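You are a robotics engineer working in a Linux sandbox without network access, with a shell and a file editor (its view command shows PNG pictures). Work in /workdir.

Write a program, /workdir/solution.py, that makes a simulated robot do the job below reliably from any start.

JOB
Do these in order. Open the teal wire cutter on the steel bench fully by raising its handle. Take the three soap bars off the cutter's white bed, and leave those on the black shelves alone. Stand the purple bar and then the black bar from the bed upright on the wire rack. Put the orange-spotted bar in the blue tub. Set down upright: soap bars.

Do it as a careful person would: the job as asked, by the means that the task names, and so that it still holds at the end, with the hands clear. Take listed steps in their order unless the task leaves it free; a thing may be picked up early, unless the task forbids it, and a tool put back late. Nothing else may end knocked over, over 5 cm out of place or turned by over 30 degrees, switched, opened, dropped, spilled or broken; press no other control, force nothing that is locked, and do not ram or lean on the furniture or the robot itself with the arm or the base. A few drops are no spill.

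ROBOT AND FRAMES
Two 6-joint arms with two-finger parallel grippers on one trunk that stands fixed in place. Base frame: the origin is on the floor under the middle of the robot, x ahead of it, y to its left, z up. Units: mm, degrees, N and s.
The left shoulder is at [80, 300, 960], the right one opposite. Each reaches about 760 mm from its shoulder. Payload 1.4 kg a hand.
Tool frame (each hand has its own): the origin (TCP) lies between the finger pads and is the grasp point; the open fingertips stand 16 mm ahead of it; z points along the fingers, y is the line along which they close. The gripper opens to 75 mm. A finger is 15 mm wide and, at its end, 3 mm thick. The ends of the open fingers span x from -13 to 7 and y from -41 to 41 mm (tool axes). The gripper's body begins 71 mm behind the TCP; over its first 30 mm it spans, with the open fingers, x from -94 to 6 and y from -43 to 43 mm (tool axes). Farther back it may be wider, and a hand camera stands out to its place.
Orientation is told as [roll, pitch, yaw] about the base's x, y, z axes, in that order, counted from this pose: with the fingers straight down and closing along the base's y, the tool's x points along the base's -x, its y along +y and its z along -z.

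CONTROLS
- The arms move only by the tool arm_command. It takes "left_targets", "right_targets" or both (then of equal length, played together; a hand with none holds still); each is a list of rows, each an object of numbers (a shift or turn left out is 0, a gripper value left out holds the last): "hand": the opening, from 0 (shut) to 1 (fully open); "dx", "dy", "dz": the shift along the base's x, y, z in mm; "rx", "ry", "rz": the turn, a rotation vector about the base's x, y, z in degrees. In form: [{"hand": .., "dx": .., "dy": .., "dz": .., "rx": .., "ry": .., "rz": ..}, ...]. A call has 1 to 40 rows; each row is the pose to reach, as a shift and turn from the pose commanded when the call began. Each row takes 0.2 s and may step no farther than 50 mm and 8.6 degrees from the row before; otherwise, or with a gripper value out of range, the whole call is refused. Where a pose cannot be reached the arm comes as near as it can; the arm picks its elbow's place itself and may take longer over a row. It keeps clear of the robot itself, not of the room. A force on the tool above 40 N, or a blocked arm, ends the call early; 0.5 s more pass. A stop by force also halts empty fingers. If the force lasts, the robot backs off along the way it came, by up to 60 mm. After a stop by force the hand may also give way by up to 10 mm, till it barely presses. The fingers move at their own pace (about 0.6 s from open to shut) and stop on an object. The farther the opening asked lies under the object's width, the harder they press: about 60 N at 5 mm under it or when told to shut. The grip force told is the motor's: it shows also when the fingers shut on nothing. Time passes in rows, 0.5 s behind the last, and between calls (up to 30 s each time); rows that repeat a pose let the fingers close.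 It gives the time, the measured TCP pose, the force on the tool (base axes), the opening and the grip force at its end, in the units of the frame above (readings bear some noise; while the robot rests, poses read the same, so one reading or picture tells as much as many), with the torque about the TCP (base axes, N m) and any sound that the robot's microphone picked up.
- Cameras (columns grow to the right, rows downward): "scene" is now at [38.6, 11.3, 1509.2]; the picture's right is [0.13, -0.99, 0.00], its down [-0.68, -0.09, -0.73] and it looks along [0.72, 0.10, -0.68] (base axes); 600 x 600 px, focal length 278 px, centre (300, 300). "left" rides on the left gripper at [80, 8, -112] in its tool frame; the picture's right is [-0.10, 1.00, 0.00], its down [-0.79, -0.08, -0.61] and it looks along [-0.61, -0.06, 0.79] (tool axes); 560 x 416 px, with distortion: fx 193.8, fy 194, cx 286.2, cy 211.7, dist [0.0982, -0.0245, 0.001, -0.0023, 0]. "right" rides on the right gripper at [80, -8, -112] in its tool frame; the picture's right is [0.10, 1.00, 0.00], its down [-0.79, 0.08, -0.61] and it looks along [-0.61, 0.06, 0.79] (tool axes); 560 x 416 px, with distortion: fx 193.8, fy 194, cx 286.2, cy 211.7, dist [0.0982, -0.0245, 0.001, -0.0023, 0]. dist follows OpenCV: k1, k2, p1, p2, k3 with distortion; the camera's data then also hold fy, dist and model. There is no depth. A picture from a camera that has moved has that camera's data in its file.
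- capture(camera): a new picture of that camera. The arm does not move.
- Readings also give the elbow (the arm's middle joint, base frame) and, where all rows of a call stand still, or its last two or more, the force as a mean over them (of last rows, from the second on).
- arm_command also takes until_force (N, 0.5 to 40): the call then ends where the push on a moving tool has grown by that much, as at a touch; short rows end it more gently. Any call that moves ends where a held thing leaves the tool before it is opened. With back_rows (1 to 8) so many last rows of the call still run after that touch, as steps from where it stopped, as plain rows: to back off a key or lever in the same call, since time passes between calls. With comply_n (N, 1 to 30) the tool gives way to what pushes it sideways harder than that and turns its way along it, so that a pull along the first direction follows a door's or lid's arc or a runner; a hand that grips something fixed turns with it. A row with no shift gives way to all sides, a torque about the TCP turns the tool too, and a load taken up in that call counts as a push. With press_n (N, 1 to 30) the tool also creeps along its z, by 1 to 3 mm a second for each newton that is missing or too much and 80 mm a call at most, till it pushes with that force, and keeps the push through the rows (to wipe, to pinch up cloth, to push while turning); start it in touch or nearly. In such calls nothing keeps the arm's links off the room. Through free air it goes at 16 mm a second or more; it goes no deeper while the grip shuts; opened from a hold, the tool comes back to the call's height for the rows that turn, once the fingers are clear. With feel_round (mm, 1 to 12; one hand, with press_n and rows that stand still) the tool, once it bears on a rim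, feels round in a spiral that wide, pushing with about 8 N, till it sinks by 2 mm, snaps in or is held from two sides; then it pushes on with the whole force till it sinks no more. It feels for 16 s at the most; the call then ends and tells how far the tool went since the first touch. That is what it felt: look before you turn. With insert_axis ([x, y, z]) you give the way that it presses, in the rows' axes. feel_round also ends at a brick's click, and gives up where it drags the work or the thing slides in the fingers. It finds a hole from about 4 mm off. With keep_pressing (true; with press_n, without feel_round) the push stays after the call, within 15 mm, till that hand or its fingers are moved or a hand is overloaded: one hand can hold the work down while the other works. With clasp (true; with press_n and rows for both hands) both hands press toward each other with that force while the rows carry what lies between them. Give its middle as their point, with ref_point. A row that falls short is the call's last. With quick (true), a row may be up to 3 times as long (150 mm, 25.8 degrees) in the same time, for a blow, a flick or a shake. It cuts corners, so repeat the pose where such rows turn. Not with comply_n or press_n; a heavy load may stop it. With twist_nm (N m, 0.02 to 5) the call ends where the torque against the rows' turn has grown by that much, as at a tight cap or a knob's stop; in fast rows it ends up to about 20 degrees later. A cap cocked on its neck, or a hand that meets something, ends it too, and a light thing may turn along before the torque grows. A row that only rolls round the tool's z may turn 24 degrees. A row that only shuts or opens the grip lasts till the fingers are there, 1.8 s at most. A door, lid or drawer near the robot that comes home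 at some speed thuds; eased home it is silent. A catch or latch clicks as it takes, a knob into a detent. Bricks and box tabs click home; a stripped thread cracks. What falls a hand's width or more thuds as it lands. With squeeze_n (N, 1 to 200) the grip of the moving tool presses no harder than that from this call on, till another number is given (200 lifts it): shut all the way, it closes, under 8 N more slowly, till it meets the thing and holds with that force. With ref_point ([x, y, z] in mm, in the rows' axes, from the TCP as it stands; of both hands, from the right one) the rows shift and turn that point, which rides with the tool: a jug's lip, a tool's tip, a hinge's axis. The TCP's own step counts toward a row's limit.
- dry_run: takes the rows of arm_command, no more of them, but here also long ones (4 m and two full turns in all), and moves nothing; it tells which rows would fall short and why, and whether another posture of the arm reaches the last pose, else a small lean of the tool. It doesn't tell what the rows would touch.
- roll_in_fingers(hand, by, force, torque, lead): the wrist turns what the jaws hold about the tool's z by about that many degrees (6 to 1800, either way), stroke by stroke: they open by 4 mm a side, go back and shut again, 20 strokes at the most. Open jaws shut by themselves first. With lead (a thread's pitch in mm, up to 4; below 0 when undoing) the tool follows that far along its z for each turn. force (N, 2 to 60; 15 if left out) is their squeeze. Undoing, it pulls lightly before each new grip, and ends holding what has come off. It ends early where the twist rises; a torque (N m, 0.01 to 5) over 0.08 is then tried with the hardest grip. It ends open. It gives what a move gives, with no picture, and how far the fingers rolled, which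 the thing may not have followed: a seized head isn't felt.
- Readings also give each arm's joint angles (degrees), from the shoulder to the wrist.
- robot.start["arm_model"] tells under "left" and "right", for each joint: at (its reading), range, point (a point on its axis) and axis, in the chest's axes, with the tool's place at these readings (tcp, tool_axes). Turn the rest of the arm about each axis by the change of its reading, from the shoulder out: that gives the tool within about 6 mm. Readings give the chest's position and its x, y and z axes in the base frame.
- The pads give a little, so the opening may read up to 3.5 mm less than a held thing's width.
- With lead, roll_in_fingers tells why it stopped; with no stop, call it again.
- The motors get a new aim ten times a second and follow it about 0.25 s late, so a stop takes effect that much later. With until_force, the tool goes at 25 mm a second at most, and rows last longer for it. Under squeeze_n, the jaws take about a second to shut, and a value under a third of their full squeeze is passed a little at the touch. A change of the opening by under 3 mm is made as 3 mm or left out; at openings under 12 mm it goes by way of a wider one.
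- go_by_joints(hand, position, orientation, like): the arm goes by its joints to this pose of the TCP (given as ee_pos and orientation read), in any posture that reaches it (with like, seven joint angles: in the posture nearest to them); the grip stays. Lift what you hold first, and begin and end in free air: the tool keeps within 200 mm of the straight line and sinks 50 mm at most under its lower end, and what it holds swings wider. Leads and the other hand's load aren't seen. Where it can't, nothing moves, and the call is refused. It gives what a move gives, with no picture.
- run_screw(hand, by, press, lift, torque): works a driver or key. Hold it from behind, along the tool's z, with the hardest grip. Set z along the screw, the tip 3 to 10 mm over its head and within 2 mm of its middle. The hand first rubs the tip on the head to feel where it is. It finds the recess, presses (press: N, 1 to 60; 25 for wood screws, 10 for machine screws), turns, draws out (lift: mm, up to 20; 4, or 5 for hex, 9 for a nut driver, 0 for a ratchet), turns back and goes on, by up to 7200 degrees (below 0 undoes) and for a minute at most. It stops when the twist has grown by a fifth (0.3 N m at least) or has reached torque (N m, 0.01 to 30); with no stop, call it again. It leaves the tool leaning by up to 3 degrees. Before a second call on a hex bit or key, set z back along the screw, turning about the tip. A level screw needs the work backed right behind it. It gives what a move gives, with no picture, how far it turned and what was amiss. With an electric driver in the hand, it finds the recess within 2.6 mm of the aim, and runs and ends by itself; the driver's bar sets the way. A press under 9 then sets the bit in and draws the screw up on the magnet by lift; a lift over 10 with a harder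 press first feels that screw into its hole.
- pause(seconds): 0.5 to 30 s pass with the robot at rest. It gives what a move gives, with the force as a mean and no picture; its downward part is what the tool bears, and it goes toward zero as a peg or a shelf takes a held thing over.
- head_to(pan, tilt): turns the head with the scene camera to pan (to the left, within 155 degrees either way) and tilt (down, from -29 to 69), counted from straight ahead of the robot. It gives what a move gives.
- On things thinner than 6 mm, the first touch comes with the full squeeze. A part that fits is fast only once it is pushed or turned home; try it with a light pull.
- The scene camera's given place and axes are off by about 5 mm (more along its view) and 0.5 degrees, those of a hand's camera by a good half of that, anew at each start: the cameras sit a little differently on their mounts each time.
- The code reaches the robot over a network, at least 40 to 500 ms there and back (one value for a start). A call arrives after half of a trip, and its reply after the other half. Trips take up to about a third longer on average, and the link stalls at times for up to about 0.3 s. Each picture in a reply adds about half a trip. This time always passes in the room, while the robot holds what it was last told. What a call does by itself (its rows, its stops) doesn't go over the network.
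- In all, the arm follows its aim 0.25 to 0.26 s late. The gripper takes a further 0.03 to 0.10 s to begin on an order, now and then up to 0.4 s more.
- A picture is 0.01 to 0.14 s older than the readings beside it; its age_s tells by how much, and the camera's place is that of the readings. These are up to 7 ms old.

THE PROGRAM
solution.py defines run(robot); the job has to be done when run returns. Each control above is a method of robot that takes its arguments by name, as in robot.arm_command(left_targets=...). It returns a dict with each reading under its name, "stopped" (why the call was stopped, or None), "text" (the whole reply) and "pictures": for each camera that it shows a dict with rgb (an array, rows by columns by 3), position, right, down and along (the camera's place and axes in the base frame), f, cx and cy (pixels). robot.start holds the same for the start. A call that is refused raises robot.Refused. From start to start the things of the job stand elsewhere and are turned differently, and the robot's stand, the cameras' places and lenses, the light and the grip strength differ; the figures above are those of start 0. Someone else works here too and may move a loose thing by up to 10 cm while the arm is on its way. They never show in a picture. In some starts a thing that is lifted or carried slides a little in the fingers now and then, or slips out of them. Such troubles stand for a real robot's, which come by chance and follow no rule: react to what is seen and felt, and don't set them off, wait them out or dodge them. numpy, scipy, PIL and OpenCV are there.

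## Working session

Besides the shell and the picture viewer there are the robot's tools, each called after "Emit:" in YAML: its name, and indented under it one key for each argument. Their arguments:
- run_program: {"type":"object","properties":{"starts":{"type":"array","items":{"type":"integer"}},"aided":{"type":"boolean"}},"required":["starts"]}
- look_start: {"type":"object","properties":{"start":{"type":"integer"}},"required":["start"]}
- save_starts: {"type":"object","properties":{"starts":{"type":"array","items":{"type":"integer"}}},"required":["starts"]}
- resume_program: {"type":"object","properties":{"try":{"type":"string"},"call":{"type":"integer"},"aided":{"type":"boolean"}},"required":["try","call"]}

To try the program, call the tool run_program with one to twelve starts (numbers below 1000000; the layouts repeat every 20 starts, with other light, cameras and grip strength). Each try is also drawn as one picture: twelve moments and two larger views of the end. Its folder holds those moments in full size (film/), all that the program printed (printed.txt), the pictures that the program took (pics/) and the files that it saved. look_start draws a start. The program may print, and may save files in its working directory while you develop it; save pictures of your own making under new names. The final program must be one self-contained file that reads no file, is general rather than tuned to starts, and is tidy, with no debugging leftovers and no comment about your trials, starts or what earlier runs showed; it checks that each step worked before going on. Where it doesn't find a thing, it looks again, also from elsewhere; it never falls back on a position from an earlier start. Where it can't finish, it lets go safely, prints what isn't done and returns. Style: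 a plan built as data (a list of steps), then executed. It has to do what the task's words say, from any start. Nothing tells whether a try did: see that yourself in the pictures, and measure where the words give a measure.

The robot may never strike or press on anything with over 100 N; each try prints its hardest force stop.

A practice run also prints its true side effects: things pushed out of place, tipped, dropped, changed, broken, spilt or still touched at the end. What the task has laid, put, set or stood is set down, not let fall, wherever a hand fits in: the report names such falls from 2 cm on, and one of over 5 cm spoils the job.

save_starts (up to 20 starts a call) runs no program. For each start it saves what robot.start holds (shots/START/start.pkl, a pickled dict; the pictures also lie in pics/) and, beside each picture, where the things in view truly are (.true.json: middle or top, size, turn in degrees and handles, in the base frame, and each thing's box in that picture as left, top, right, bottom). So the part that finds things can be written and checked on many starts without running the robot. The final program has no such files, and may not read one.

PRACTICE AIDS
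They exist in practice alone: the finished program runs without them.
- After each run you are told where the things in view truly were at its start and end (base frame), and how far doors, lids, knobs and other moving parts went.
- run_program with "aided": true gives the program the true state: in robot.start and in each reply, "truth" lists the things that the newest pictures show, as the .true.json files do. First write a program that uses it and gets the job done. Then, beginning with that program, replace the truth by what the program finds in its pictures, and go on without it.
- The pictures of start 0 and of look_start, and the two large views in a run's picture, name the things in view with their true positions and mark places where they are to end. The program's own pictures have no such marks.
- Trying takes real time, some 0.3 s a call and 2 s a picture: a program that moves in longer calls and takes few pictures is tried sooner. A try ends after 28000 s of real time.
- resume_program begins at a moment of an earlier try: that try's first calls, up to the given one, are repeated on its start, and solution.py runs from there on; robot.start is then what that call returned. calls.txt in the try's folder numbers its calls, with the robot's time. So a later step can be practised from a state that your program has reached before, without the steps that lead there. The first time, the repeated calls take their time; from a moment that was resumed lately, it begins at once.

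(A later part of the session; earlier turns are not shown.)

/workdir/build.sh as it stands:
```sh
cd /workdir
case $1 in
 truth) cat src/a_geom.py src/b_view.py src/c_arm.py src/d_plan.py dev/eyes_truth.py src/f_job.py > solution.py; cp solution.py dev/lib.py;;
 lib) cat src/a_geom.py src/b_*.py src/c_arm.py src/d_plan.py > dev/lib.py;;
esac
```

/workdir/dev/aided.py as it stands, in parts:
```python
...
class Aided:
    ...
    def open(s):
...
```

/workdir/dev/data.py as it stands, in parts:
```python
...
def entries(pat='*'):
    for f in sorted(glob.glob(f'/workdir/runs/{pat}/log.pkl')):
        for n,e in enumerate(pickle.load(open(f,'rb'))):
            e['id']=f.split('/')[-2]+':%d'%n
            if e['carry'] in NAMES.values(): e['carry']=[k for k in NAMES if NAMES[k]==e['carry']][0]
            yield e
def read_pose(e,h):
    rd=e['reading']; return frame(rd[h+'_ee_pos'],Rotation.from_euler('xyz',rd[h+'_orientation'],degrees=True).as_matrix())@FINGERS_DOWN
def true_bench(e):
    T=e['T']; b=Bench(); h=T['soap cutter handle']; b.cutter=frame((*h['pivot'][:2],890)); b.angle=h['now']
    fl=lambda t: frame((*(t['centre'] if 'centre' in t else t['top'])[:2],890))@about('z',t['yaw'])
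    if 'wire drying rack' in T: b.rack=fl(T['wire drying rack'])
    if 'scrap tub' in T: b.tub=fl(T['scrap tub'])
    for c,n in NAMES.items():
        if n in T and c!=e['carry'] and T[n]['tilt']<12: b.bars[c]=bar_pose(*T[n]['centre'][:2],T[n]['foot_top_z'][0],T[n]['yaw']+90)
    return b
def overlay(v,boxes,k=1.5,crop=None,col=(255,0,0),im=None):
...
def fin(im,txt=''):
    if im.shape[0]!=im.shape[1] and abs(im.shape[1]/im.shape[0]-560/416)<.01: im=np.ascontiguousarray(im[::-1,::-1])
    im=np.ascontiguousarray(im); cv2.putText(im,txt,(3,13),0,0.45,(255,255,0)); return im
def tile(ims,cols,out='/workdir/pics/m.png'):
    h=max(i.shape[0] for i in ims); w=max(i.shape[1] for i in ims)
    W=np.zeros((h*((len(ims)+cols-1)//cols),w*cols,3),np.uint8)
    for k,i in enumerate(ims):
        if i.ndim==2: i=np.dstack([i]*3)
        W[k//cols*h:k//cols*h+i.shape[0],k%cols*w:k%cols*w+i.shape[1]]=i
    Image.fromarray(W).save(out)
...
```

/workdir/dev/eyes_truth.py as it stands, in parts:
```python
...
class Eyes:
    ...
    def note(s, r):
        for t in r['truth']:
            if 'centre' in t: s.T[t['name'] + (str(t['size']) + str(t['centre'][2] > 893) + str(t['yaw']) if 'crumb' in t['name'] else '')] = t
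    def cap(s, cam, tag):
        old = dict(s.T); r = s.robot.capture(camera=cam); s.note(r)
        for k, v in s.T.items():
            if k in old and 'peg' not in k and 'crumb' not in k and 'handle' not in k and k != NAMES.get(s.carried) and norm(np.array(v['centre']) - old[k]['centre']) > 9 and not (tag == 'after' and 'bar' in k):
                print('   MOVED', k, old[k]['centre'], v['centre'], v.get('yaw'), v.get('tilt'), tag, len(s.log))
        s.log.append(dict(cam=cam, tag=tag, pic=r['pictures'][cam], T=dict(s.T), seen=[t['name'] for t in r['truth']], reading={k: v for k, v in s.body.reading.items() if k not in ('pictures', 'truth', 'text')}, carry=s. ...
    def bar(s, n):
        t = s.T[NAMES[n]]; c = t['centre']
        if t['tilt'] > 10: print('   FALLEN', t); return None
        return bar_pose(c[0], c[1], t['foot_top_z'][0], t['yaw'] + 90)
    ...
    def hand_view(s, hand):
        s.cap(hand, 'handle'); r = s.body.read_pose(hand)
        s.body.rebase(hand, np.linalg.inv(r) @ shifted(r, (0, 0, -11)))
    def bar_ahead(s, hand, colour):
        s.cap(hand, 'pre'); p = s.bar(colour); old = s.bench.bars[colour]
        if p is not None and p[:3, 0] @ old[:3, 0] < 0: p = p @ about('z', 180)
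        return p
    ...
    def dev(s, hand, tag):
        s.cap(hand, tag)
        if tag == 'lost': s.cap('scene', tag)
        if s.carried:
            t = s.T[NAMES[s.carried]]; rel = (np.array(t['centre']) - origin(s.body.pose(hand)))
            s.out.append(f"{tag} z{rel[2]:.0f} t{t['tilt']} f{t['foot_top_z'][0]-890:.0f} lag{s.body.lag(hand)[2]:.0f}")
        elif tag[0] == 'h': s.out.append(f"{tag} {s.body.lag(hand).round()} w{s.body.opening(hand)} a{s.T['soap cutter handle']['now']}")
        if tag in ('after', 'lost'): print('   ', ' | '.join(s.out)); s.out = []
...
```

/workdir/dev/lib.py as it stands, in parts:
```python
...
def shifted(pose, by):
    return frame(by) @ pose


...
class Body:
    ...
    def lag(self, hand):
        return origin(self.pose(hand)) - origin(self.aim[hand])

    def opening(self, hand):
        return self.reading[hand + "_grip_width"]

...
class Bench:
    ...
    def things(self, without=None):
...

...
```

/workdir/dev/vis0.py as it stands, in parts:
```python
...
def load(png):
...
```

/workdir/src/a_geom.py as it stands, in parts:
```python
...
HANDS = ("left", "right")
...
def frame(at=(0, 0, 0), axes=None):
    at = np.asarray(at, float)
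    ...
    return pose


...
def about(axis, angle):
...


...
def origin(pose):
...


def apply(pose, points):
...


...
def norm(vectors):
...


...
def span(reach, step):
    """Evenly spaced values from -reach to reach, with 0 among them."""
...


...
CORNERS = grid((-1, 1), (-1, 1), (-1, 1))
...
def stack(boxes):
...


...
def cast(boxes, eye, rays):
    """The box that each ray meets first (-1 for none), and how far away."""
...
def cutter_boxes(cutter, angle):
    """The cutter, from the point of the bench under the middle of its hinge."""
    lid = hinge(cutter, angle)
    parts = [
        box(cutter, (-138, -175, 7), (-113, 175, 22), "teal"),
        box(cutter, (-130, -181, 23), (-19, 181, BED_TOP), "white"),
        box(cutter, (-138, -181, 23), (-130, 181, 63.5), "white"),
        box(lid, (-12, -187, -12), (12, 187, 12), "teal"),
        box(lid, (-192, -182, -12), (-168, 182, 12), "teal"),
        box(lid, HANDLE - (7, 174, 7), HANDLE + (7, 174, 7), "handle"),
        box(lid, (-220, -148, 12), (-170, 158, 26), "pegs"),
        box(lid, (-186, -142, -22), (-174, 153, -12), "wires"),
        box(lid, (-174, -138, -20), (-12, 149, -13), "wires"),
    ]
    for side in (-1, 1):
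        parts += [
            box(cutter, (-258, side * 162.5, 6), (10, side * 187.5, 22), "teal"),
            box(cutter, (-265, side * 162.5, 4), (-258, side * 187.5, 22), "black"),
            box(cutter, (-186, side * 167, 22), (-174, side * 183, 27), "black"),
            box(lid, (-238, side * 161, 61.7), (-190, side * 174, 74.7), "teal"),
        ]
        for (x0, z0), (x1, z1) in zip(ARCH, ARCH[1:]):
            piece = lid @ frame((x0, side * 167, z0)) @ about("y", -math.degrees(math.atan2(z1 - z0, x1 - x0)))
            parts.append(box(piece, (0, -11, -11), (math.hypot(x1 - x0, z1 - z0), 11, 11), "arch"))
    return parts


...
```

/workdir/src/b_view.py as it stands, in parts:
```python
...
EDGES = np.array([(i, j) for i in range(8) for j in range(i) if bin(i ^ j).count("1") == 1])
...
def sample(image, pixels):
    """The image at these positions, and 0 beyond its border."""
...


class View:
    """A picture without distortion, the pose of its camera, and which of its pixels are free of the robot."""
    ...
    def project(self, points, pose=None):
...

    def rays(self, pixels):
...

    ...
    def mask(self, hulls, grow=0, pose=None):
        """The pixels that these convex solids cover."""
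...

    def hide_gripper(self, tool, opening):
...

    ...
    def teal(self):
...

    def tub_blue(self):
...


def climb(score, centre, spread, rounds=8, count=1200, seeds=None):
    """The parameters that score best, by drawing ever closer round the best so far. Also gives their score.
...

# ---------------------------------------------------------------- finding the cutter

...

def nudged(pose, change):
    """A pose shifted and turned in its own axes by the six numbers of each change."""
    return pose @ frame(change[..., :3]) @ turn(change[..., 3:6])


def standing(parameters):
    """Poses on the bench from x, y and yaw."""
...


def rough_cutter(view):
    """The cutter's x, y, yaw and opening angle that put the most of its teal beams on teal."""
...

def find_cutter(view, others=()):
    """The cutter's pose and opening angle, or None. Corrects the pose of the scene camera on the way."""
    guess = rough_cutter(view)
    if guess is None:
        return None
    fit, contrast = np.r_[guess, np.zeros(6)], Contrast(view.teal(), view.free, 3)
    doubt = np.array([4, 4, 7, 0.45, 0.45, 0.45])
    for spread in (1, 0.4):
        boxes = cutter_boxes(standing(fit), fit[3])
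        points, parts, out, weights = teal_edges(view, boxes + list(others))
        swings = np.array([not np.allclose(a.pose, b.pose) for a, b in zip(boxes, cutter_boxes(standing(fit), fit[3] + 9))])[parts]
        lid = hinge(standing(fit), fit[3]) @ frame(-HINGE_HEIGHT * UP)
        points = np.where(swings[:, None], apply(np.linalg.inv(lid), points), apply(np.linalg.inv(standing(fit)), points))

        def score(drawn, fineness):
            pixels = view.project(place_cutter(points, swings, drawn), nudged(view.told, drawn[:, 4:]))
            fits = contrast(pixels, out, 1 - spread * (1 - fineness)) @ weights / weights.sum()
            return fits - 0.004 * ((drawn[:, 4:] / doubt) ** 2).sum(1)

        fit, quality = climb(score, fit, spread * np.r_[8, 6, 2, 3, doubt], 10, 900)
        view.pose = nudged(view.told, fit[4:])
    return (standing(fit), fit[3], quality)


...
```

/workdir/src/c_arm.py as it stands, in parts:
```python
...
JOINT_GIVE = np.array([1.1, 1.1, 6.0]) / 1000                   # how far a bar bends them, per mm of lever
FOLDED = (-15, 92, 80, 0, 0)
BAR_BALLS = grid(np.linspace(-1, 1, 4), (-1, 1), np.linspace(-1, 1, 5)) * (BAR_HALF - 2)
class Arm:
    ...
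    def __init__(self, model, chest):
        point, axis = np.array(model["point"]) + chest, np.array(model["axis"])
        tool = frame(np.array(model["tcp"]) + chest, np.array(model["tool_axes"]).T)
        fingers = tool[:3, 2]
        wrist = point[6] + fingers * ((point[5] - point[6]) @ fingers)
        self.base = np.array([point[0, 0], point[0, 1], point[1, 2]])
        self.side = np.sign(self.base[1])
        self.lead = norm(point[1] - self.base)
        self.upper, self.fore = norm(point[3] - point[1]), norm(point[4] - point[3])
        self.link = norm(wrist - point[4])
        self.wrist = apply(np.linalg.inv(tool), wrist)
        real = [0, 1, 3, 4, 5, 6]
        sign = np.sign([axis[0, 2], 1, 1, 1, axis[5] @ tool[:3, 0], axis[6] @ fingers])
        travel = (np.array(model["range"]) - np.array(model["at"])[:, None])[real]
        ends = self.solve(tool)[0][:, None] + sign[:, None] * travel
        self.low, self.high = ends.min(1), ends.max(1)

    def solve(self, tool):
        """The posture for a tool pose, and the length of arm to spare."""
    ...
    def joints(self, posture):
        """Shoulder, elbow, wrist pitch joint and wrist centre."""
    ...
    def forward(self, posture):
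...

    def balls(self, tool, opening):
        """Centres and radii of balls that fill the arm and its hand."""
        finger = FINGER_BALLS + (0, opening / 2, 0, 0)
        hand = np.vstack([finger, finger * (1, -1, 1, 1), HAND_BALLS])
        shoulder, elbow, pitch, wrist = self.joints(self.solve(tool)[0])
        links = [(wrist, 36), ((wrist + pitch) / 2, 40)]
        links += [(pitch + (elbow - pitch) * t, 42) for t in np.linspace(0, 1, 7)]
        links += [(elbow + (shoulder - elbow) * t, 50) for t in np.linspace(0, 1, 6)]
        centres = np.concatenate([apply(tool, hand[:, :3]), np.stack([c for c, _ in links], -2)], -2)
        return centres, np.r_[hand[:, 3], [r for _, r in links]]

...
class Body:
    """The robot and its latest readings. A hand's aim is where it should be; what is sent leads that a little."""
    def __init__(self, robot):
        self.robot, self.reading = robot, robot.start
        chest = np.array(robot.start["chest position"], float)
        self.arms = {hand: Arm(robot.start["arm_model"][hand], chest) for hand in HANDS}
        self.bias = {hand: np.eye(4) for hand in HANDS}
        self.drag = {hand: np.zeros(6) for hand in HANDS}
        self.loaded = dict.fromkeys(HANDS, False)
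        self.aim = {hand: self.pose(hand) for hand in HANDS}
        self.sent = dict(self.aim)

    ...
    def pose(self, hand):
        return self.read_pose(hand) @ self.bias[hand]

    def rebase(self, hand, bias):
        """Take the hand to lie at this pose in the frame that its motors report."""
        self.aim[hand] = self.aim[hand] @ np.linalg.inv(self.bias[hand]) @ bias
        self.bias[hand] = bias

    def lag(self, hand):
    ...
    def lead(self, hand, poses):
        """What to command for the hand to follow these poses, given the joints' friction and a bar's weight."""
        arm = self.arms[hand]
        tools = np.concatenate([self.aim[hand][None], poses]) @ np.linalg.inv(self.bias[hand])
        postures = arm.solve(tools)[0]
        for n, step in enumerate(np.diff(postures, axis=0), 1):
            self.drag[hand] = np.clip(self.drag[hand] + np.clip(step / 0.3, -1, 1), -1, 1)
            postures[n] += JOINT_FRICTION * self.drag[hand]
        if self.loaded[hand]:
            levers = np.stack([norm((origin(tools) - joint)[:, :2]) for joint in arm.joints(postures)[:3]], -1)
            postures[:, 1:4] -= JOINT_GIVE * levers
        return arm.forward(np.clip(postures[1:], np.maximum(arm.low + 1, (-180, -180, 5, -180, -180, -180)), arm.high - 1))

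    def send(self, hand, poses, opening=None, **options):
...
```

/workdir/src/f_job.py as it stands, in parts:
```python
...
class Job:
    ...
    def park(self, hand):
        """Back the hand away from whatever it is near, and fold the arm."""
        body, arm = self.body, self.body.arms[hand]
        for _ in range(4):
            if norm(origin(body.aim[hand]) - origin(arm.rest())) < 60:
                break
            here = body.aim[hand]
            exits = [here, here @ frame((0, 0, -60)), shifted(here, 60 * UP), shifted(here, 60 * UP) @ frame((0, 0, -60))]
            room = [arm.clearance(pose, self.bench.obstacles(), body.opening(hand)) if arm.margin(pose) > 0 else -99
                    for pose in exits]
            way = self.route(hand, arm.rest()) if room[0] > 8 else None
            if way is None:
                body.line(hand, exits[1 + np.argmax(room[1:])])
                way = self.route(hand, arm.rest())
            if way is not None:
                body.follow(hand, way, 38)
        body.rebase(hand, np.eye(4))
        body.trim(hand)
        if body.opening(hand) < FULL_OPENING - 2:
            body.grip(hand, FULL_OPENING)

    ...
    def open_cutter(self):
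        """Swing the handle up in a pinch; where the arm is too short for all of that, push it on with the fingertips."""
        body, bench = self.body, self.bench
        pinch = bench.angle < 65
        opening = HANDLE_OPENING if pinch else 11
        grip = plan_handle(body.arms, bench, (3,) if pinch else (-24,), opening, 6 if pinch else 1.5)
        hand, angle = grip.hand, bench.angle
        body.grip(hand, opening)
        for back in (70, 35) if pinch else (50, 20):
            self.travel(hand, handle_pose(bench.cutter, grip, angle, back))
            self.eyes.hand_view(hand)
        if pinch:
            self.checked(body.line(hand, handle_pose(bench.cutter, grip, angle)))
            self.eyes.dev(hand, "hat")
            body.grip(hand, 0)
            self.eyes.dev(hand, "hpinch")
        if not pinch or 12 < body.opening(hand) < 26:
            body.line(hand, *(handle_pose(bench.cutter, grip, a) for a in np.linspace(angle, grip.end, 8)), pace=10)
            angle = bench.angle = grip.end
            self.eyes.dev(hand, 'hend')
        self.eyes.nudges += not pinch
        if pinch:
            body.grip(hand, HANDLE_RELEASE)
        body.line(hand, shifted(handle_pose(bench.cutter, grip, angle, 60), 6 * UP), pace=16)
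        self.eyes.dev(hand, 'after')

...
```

View /workdir/pics/m.png

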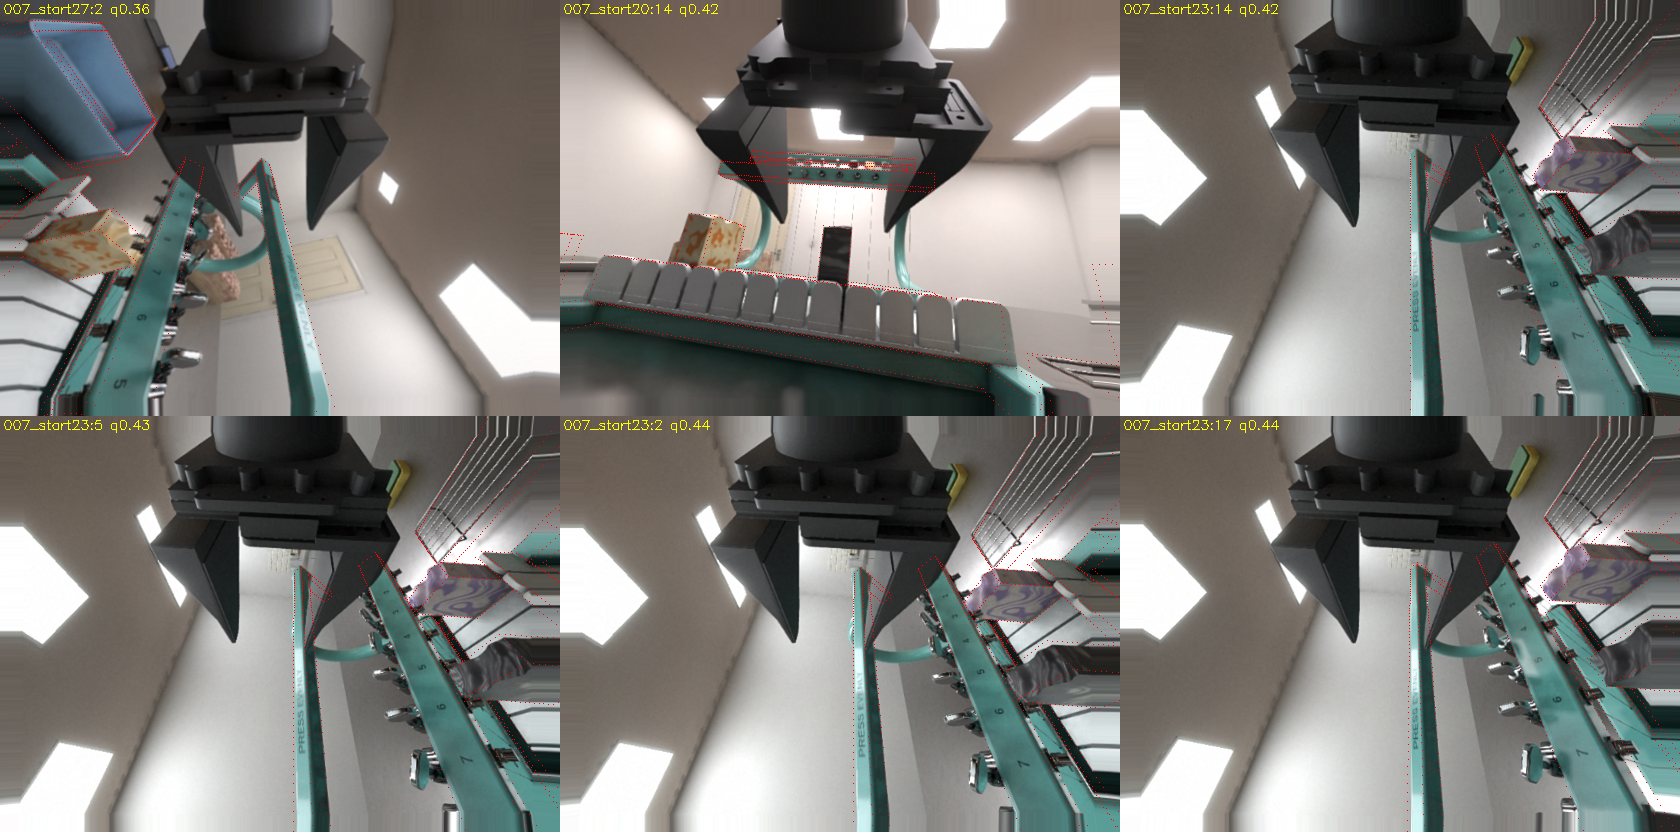

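```bash
cd /workdir && python3 - <<'E'
import re
p='src/c_arm.py'; s=open(p).read()
s=s.replace('''        self.low, self.high = ends.min(1), ends.max(1)
''','''        self.limits = ends.min(1), ends.max(1)
        self.offsets = np.zeros(6)   # what the joints truly stand at, beyond their readings

    @property
    def low(self):
        return self.limits[0] + self.offsets

    @property
    def high(self):
        return self.limits[1] + self.offsets
''')
s=s.replace('''    def balls(self, tool, opening):''','''    def bent(self, tool, offsets):
        """Where a tool pose goes when these angles are added to the joints."""
        posture = self.solve(tool)[0]
        return self.forward(posture + offsets) @ np.linalg.inv(self.forward(posture)) @ tool

    def balls(self, tool, opening):''')
s=s.replace('''        self.bias = {hand: np.eye(4) for hand in HANDS}
''','')
s=s.replace('''        return self.read_pose(hand) @ self.bias[hand]

    def rebase(self, hand, bias):
        """Take the hand to lie at this pose in the frame that its motors report."""
        self.aim[hand] = self.aim[hand] @ np.linalg.inv(self.bias[hand]) @ bias
        self.bias[hand] = bias
''','''        return self.arms[hand].bent(self.read_pose(hand), self.arms[hand].offsets)

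    def calibrate(self, hand, offsets):
        """Take the joints to stand at these offsets from their readings."""
        before = self.pose(hand)
        self.arms[hand].offsets = offsets
        self.aim[hand] = self.pose(hand) @ np.linalg.inv(before) @ self.aim[hand]
''')
s=s.replace('''        tools = np.concatenate([self.aim[hand][None], poses]) @ np.linalg.inv(self.bias[hand])
''','''        tools = np.concatenate([self.aim[hand][None], poses])
''')
s=s.replace('''        return arm.forward(np.clip(postures[1:], np.maximum(arm.low + 1, (-180, -180, 5, -180, -180, -180)), arm.high - 1))
''','''        postures = np.clip(postures[1:], arm.low + 1, arm.high - 1) - arm.offsets
        postures[:, 2] = np.maximum(postures[:, 2], STRAIGHTEST_ELBOW)
        return arm.forward(postures)
''')
s=s.replace('''FOLDED = (''','''STRAIGHTEST_ELBOW = 5.0
FOLDED = (''')
open(p,'w').write(s)

p='src/b_view.py'; s=open(p).read()
i=s.index('# ---------------------------------------------------------------- finding the cutter')
j=s.index('def nudged(')
new='''LOOKS = {"teal": "teal", "handle": "teal", "arch": "teal", "tub": "blue", "white": "white", "foot": "black",
         "purple": "purple", "black": "black", "orange": "orange"}


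class Outline:
    """The edges at which boxes should stand out in a picture, and how well the picture shows an edge beside each."""

    def __init__(self, view, boxes, reach, kinds):
        solid = [b for b in boxes if b.kind in LOOKS]
        eye, found = origin(view.pose), []
        for n, b in enumerate(solid):
            for start, end in apply(b.pose, CORNERS * b.half)[EDGES] if b.kind in kinds else ():
                count = math.ceil(norm(end - start) / 6)
                way = (end - start) / count
                found += [[n, *(start + (k + 0.5) * way), *way] for k in range(count)]
        parts, points, ways = np.split(np.array(found), (1, 4), axis=1)
        pixels = view.project(points)
        along = view.project(points + ways) - pixels
        lengths = norm(along) + 1e-9
        along /= lengths[:, None]
        across = along[:, ::-1] * (1, -1)
        sides = np.array([cast(solid, eye, view.rays(pixels + step * across))[0] for step in (-1.2, 1.2)])
        looks = np.array([LOOKS[b.kind] for b in solid] + ["other"])[sides]
        keep = (looks[0] != looks[1]) & (sides == parts.T).any(0) & (sample(view.free, pixels) > 0.9)
        keep &= (cast(solid, eye, view.rays(pixels))[1] > norm(points - eye) - 2) & ((points - eye) @ view.pose[:3, 2] > 30)
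        self.points, self.pixels, self.across, self.reach = points[keep], pixels[keep], across[keep], reach
        self.parts, self.weights = [solid[int(n)] for n in parts[keep, 0]], np.minimum(lengths[keep], 8)
        self.profiles = self.profile(view, along[keep], looks[:, keep]) if keep.any() else None
        self.blurred = {}

    def profile(self, view, along, looks):
        """For each point, in half pixels across its edge: how sharp a step lies there, and with the right colours."""
        lines = (self.pixels[:, None, None] + span(self.reach + 3, 0.5)[:, None, None] * self.across[:, None, None]
                 + np.array([-3, -1, 1, 3])[:, None] * along[:, None, None])
        tones = sample(np.dstack([view.light / 0.3, view.red / 0.16, view.blue / 0.16]), lines).mean(2)
        step = norm(tones[:, 8:-4] - tones[:, 4:-8]).astype(np.float32)
        sharp = np.tanh(1.5 * step) * (step / (cv2.dilate(step, np.ones((1, 9))) + 1e-3)) ** 4
        hues = sample(np.dstack([view.teal(), view.tub_blue()]), lines).mean(2)
        wanted = np.stack([(looks[0] == hue) * 1.0 - (looks[1] == hue) for hue in ("teal", "blue")], -1)
        agreement = np.clip(2 * ((hues[:, :-12] - hues[:, 12:]) * wanted[:, None]).sum(-1), -1 / 3, 1)
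        fits = sharp * np.where(wanted.any(1)[:, None], 0.25 + 0.75 * agreement, 0.7)
        free = cv2.erode(sample(view.free, lines).min(2), np.ones((1, 13)))[:, 6:-6]
        return np.where(free > 0.9, fits, 0.15).astype(np.float32)

    def score(self, pixels, slack):
        """How well the points fit at these places, from 0 to 1, allowing them some pixels of slack."""
        if slack not in self.blurred:
            wide = cv2.dilate(self.profiles, np.ones((1, 2 * round(slack) + 1)))
            self.blurred[slack] = cv2.GaussianBlur(wide, (8 * math.ceil(slack) + 1, 1), 1.2 * slack)
        off = np.einsum("...ij,ij->...i", pixels - self.pixels, self.across)
        fits = sample(self.blurred[slack], np.stack([2 * (off + self.reach), 0 * off + np.arange(len(self.pixels))], -1))
        return fits @ self.weights / self.weights.sum()


Fit = namedtuple("Fit", "values quality length")


def align(view, scene, kinds, start, doubt, reach, expected=None, stiffness=0.002):
    """Adjust values until the outline of a scene lies on the edges of the picture. None if too little is in view.

    scene(values) gives the camera's pose and the boxes, also for many rows of values at once. The search
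    goes a few times doubt round start, and up to reach pixels; straying from expected costs a little.
    """
    values, expected = np.array(start, float), np.array(start if expected is None else expected, float)
    for share in (1, 0.5, 0.2):
        view.pose, boxes = scene(values)
        edges = Outline(view, boxes, max(round(share * reach), 5), kinds)
        if len(edges.points) < 8:
            return None
        owners = np.array([[b is part for b in boxes].index(True) for part in edges.parts])
        local = np.array([apply(np.linalg.inv(b.pose), p) for b, p in zip(edges.parts, edges.points)])

        def score(drawn, fineness):
            camera, moved = scene(drawn)
            points = np.empty((len(drawn), len(local), 3))
            for n in np.unique(owners):
                points[:, owners == n] = apply(moved[n].pose, local[owners == n])
            slack = max(share * reach / 9, 1.2) ** (1 - fineness) * 0.8 ** fineness
            return edges.score(view.project(points, camera), slack) - stiffness * (((drawn - expected) / doubt) ** 2).sum(1)

        values, quality = climb(score, values, share * np.asarray(doubt), 9, 90 * len(values) + 300)
    view.pose = scene(values)[0]
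    return Fit(values, quality, edges.weights.sum())


# ---------------------------------------------------------------- finding the cutter

CUTTER_KINDS = ("teal", "handle", "white", "foot")


'''
s=s[:i]+new+s[j:]
i=s.index('def find_cutter(')
s=s[:i]+'''CAMERA_DOUBT = (4, 4, 7, 0.45, 0.45, 0.45)
JOINT_DOUBT = np.array([0.8, 1.3, 1.7, 2.2, 2.5, 2.5])


def find_cutter(view, others=()):
    """The cutter's pose and opening angle, or None. Corrects the pose of the scene camera on the way."""
    def scene(values):
        return nudged(view.told, values[..., 4:]), cutter_boxes(standing(values), values[..., 3]) + list(others)

    guess = rough_cutter(view)
    fit = None if guess is None else align(view, scene, CUTTER_KINDS, np.r_[guess, np.zeros(6)], (12, 10, 3, 4, *CAMERA_DOUBT), 10, stiffness=0.004)
    return fit and (standing(fit.values), fit.values[3], fit.quality)


def find_hand(view, arm, tool, boxes, kinds):
    """The offsets of an arm's joints from their readings, going by known things in its hand's picture."""
    mount = np.linalg.inv(tool) @ view.told
    return align(view, lambda offsets: (arm.bent(tool, offsets) @ mount, boxes), kinds,
                 arm.offsets, JOINT_DOUBT, 45, 0.8 * arm.offsets, 0.003)
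'''
open(p,'w').write(s)

p='src/a_geom.py'; s=open(p).read()
s=s.replace('(-258, side * 187.5, 22), "black")','(-258, side * 187.5, 22), "foot")').replace('(-174, side * 183, 27), "black")','(-174, side * 183, 27), "foot")')
open(p,'w').write(s)
E
sh build.sh lib
cat > dev/t_hand.py <<'E'
from data import *
START=pickle.load(open('/workdir/shots/0/start.pkl','rb'))
def prep(e):
    h=e['cam']; v=View(e['pic']); tool=read_pose(e,h); v.hide_gripper(tool,e['reading'][h+'_grip_width'])
    if e['carry']: v.free[v.mask([apply(frame((12,0,0))@about('y',-35),CORNERS*(45,18,60))],8,np.linalg.inv(tool)@v.told)]=0
    return v,tool,true_bench(e)
if __name__=='__main__':
    rows=[]; last=None
    for e in entries(sys.argv[1]):
        if e['cam']=='scene' or e['tag'] not in sys.argv[2].split(','): continue
        if e['id'].split(':')[0]!=last: last=e['id'].split(':')[0]; body=Body(type('R',(),dict(start=START)))
        h=e['cam']; v,tool,b=prep(e); arm=body.arms[h]
        t=time.time(); r=find_hand(v,arm,tool,b.things(),CUTTER_KINDS)
        if r is None: print(e['id'],e['tag'],'none'); continue
        arm.offsets=r.values; p=arm.bent(tool,r.values)
        print(e['id'][4:],h[0],e['tag'][:3],origin(p)-origin(tool),r.values,'q %.2f n %d'%r[1:],'%.1fs'%(time.time()-t))
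        rows.append((r[1],fin(overlay(v,b.things(),1),e['id']+' q%.2f'%r[1])))
    rows.sort(key=lambda r:r[0]); tile([r[1] for r in rows[:6]],3)
E
cd dev; cat t_cutter.py; OMP_NUM_THREADS=1 python3 t_hand.py '007*2[07]' handle,pre,preplace & OMP_NUM_THREADS=1 python3 t_cutter.py > /tmp/tc.txt; wait; cat /tmp/tc.txt
```

```text
from data import *
from layouts import layout
ims=[]
for s in range(20):
    v=View(shot(s)); t=time.time(); r=find_cutter(v); p=[t for t in layout(s) if t['name']=='soap cutter handle'][0]['pivot']
    print(s,(origin(r[0])-p)[:2],'yaw %.1f ang %.1f q %.2f'%(heading(r[0]),r[1],r[2]),origin(np.linalg.inv(v.told)@v.pose),'%.1fs'%(time.time()-t))
    if s<4: ims+=[(np.dstack([v.teal(),v.teal(),v.tub_blue()])*255).astype(np.uint8)[150:450,100:500]]
tile(ims,4)
start20:1 l han [-4.8 -0.2  3.5] [-0.  -0.9 -0.2  1.4  0.2 -1.1] q 0.55 n 1320 0.6s
start20:2 l han [-4.9 -1.7  3.3] [-0.1 -0.9  0.   1.1  0.4 -1. ] q 0.48 n 1231 0.5s
start20:4 r pre [-3.8  2.7 -0.3] [ 0.6 -0.5  1.1 -0.7  0.5  0.1] q 0.56 n 1394 0.6s
start20:5 r pre [-3.5  2.8 -0.7] [ 0.4 -0.4  0.8 -0.3  0.1  0.1] q 0.56 n 1005 0.4s
start20:9 r pre [-3.7  2.2 -0.2] [ 0.3 -0.8  1.2 -0.7  0.   0.2] q 0.59 n 1270 0.7s
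start20:14 r pre [-6.5  5.1 -0.3] [ 0.8 -0.3  0.3  0.4 -0.1 -0. ] q 0.43 n 2483 0.9s
start20:15 r pre [-3.9  4.8 -1.7] [ 0.7  0.2 -0.   0.1  0.3 -0. ] q 0.60 n 1346 0.5s
start20:19 r pre [-5.6 -1.1  3.8] [-0.5 -1.2 -0.2  2.2 -1.2 -0.2] q 0.58 n 560 0.5s
start20:25 l pre [-9.7 -4.9  2.3] [-0.6 -1.7  1.5  0.5  0.3 -1.4] q 0.62 n 2040 0.8s
start20:26 l pre [-11.4  -7.7   2.7] [-1.  -2.   2.2  0.3 -0.1 -1.5] q 0.57 n 2006 0.8s
start20:30 l pre [ -7.6 -11.1  19.7] [-1.4 -3.1  0.4  0.8 -0.2  0.2] q 0.59 n 104 0.2s
start27:1 l han [  3.   -0.5 -18.2] [-0.4  1.2 -0.4  1.8 -1.3  3.9] q 0.51 n 1747 0.7s
start27:2 l han [ -0.5  -3.6 -17.8] [-0.1  0.3  0.6  1.5  0.7  4.1] q 0.46 n 1246 0.5s
start27:4 l han [  2.5  -2.1 -16.1] [-0.4  0.7 -0.4  2.1 -1.   3.5] q 0.54 n 1015 0.4s
start27:5 l han [  2.3  -2.3 -20.1] [-0.4  0.5  1.5 -0.3 -0.7  3.6] q 0.51 n 772 0.3s
start27:7 l pre [-4.3  4.4 -7.1] [-0.  -0.  -0.4  3.2  0.3  4.3] q 0.48 n 1788 0.6s
start27:8 l pre [-2.7  2.  -8.2] [-0.2  0.7 -1.4  3.3 -0.1  4.2] q 0.51 n 1077 0.4s
start27:12 l pre [ 0.1  7.7 -6.2] [ 0.1  0.  -1.5  4.7 -1.6  3.3] q 0.53 n 1585 0.7s
start27:16 r pre [-3.4 -7.9 -4.5] [ 0.4 -0.7  0.3  2.7  2.9  0.7] q 0.47 n 1784 0.8s
start27:17 r pre [ 1.3 -6.7 -7.5] [ 0.1  0.2 -0.2  1.9  2.6  0.1] q 0.54 n 1257 0.6s
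start27:21 r pre [ 0.5  6.2 -5.6] [ 1.4  1.3 -1.4  0.7  3.6  1. ] q 0.48 n 887 0.6s
start27:26 l pre [-1.5  4.4 -6.5] [-0.   1.  -1.6  2.9 -0.3  4.2] q 0.51 n 1926 0.7s
start27:27 l pre [-5.   6.6 -5. ] [ 0.1  0.6 -2.4  5.2 -0.2  3.9] q 0.49 n 1569 0.5s
start27:31 l pre [-5.   5.  -4.9] [-0.3  1.  -2.5  4.8 -0.5  4. ] q 0.49 n 2057 0.9s
start27:35 r pre [-0.4 -1.3 -0.1] [ 0.5  1.  -1.9  2.6  2.2  0.3] q 0.56 n 1530 1.0s
start27:36 r pre [ 2.5 -3.2 -1.6] [ 0.   1.1 -1.8  1.9  1.5 -0.3] q 0.57 n 1237 0.7s
start27:40 r pre [-15.9  -6.4   3.9] [ 0.5 -1.3  0.4  4.4  2.2  0.6] q 0.79 n 172 0.2s
start27:46 l pre [-2.6  0.8 -6.1] [-0.4  0.9 -1.7  3.1 -0.8  3.4] q 0.57 n 1721 0.7s
start27:47 l pre [-1.3  0.3 -5.8] [-0.4  1.4 -2.8  3.9 -0.7  3.4] q 0.57 n 1459 0.5s
start27:51 l pre [-2.9 -2.4 -2.4] [-0.6  0.4 -1.7  3.4 -1.4  2.5] q 0.64 n 1267 1.0s
0 [-5.2  3.9] yaw 0.9 ang 50.2 q 0.60 [-0.6  2.3  7.6] 3.4s
1 [ -4.9 -11.7] yaw -0.2 ang 50.2 q 0.41 [0.2 0.  0.6] 3.3s
2 [-1.2 -5.2] yaw -0.5 ang 50.2 q 0.59 [-0.1  0.8  2. ] 3.3s
3 [2.7 5.9] yaw -0.2 ang 50.7 q 0.60 [0.1 0.4 2.5] 3.1s
4 [-6.8 10.9] yaw 0.5 ang 49.8 q 0.64 [-0.5  1.   0.7] 3.2s
5 [3.  4.1] yaw -0.2 ang 49.8 q 0.62 [-0.2  1.6  8.4] 2.8s
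6 [-1.5 -0.2] yaw 0.5 ang 49.9 q 0.53 [-0.2  2.8  9. ] 2.9s
7 [-1.7 -1.9] yaw -0.5 ang 49.5 q 0.57 [-0.5 -0.4 -5.9] 2.9s
8 [3.4 3.4] yaw 0.1 ang 50.1 q 0.55 [0.1 0.4 3.7] 3.2s
9 [3.3 1. ] yaw 0.1 ang 49.6 q 0.63 [-0.5  2.2  6.1] 2.6s
10 [ -7.1 -10.8] yaw 0.6 ang 49.8 q 0.53 [-0.   0.9  5.8] 2.7s
11 [-5.9 -3.7] yaw 0.9 ang 49.9 q 0.62 [0.2 1.8 6.1] 2.8s
12 [-4.4  5.6] yaw 0.7 ang 49.7 q 0.63 [-0.4  0.9  1.8] 2.7s
13 [-0.5 -0.4] yaw 0.4 ang 49.4 q 0.56 [-0.4  1.2  6.6] 2.9s
14 [4.4 7.9] yaw 0.4 ang 49.4 q 0.56 [-1.1  1.1  1.9] 2.7s
15 [5.2 0.1] yaw 0.3 ang 50.0 q 0.55 [-0.9  1.7  7. ] 3.0s
16 [ 4.1 -6. ] yaw 0.4 ang 49.5 q 0.58 [0.4 0.9 0.4] 2.9s
17 [0.4 4.8] yaw 0.3 ang 50.1 q 0.62 [-0.6  2.8  9.1] 3.0s
18 [0.6 3.1] yaw 0.8 ang 50.1 q 0.58 [0.3 2.7 7.8] 2.8s
19 [3.  0.6] yaw -0.6 ang 49.7 q 0.62 [-0.4  1.2  2.9] 2.8s
```

```bash
cd /workdir && python3 - <<'E'
p='dev/eyes_truth.py'; s=open(p).read()
s=s.replace('''            if 'centre' in t: s.T''','''            if 'centre' not in t and 'top' in t: t = dict(t, centre=[*t['top'][:2], 901.0])
            if 'centre' in t: s.T''')
s=s.replace('''        s.cap(hand, 'handle'); r = s.body.read_pose(hand)
        s.body.rebase(hand, np.linalg.inv(r) @ shifted(r, (0, 0, -11)))
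''','''        s.cap(hand, 'handle'); s.calib(hand)
    def calib(s, hand):
        v = View(s.log[-1]['pic']); tool = s.body.read_pose(hand); v.hide_gripper(tool, s.body.opening(hand))
        fit = find_hand(v, s.body.arms[hand], tool, s.bench.things(), CUTTER_KINDS + ('purple', 'black', 'orange'))
        if fit and fit.length > 500 and fit.quality > 0.3: s.body.calibrate(hand, fit.values)
        else: print('   weak', fit)
''')
s=s.replace('''        s.cap(hand, 'pre'); p = s.bar(colour)''','''        s.cap(hand, 'pre'); s.calib(hand); p = s.bar(colour)''')
s=s.replace('''carry=s.carried,''','''carry=s.carried, offsets={h: s.body.arms[h].offsets for h in HANDS},''')
s=s.replace('''s.out.append(f"{tag} z{rel[2]:.0f} t{t['tilt']} f{t['foot_top_z'][0]-890:.0f} lag{s.body.lag(hand)[2]:.0f}")''','''loc = rel @ s.body.pose(hand)[:3, :3]
            s.out.append(f"{tag[:2]} {loc[0]:.0f},{loc[1]:.0f},{loc[2]:.0f} t{t['tilt']} f{t['foot_top_z'][0]-890:.0f} l{s.body.lag(hand)[2]:.0f}")''')
open(p,'w').write(s)
p='src/f_job.py'; s=open(p).read()
s=s.replace("(3,) if pinch else (-24,)","(3, -4) if pinch else (-24,)")
s=s.replace("        body.rebase(hand, np.eye(4))\n","")
open(p,'w').write(s)
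E
sh build.sh truth; python3 -c "import solution"
```

```text
(no output)
```

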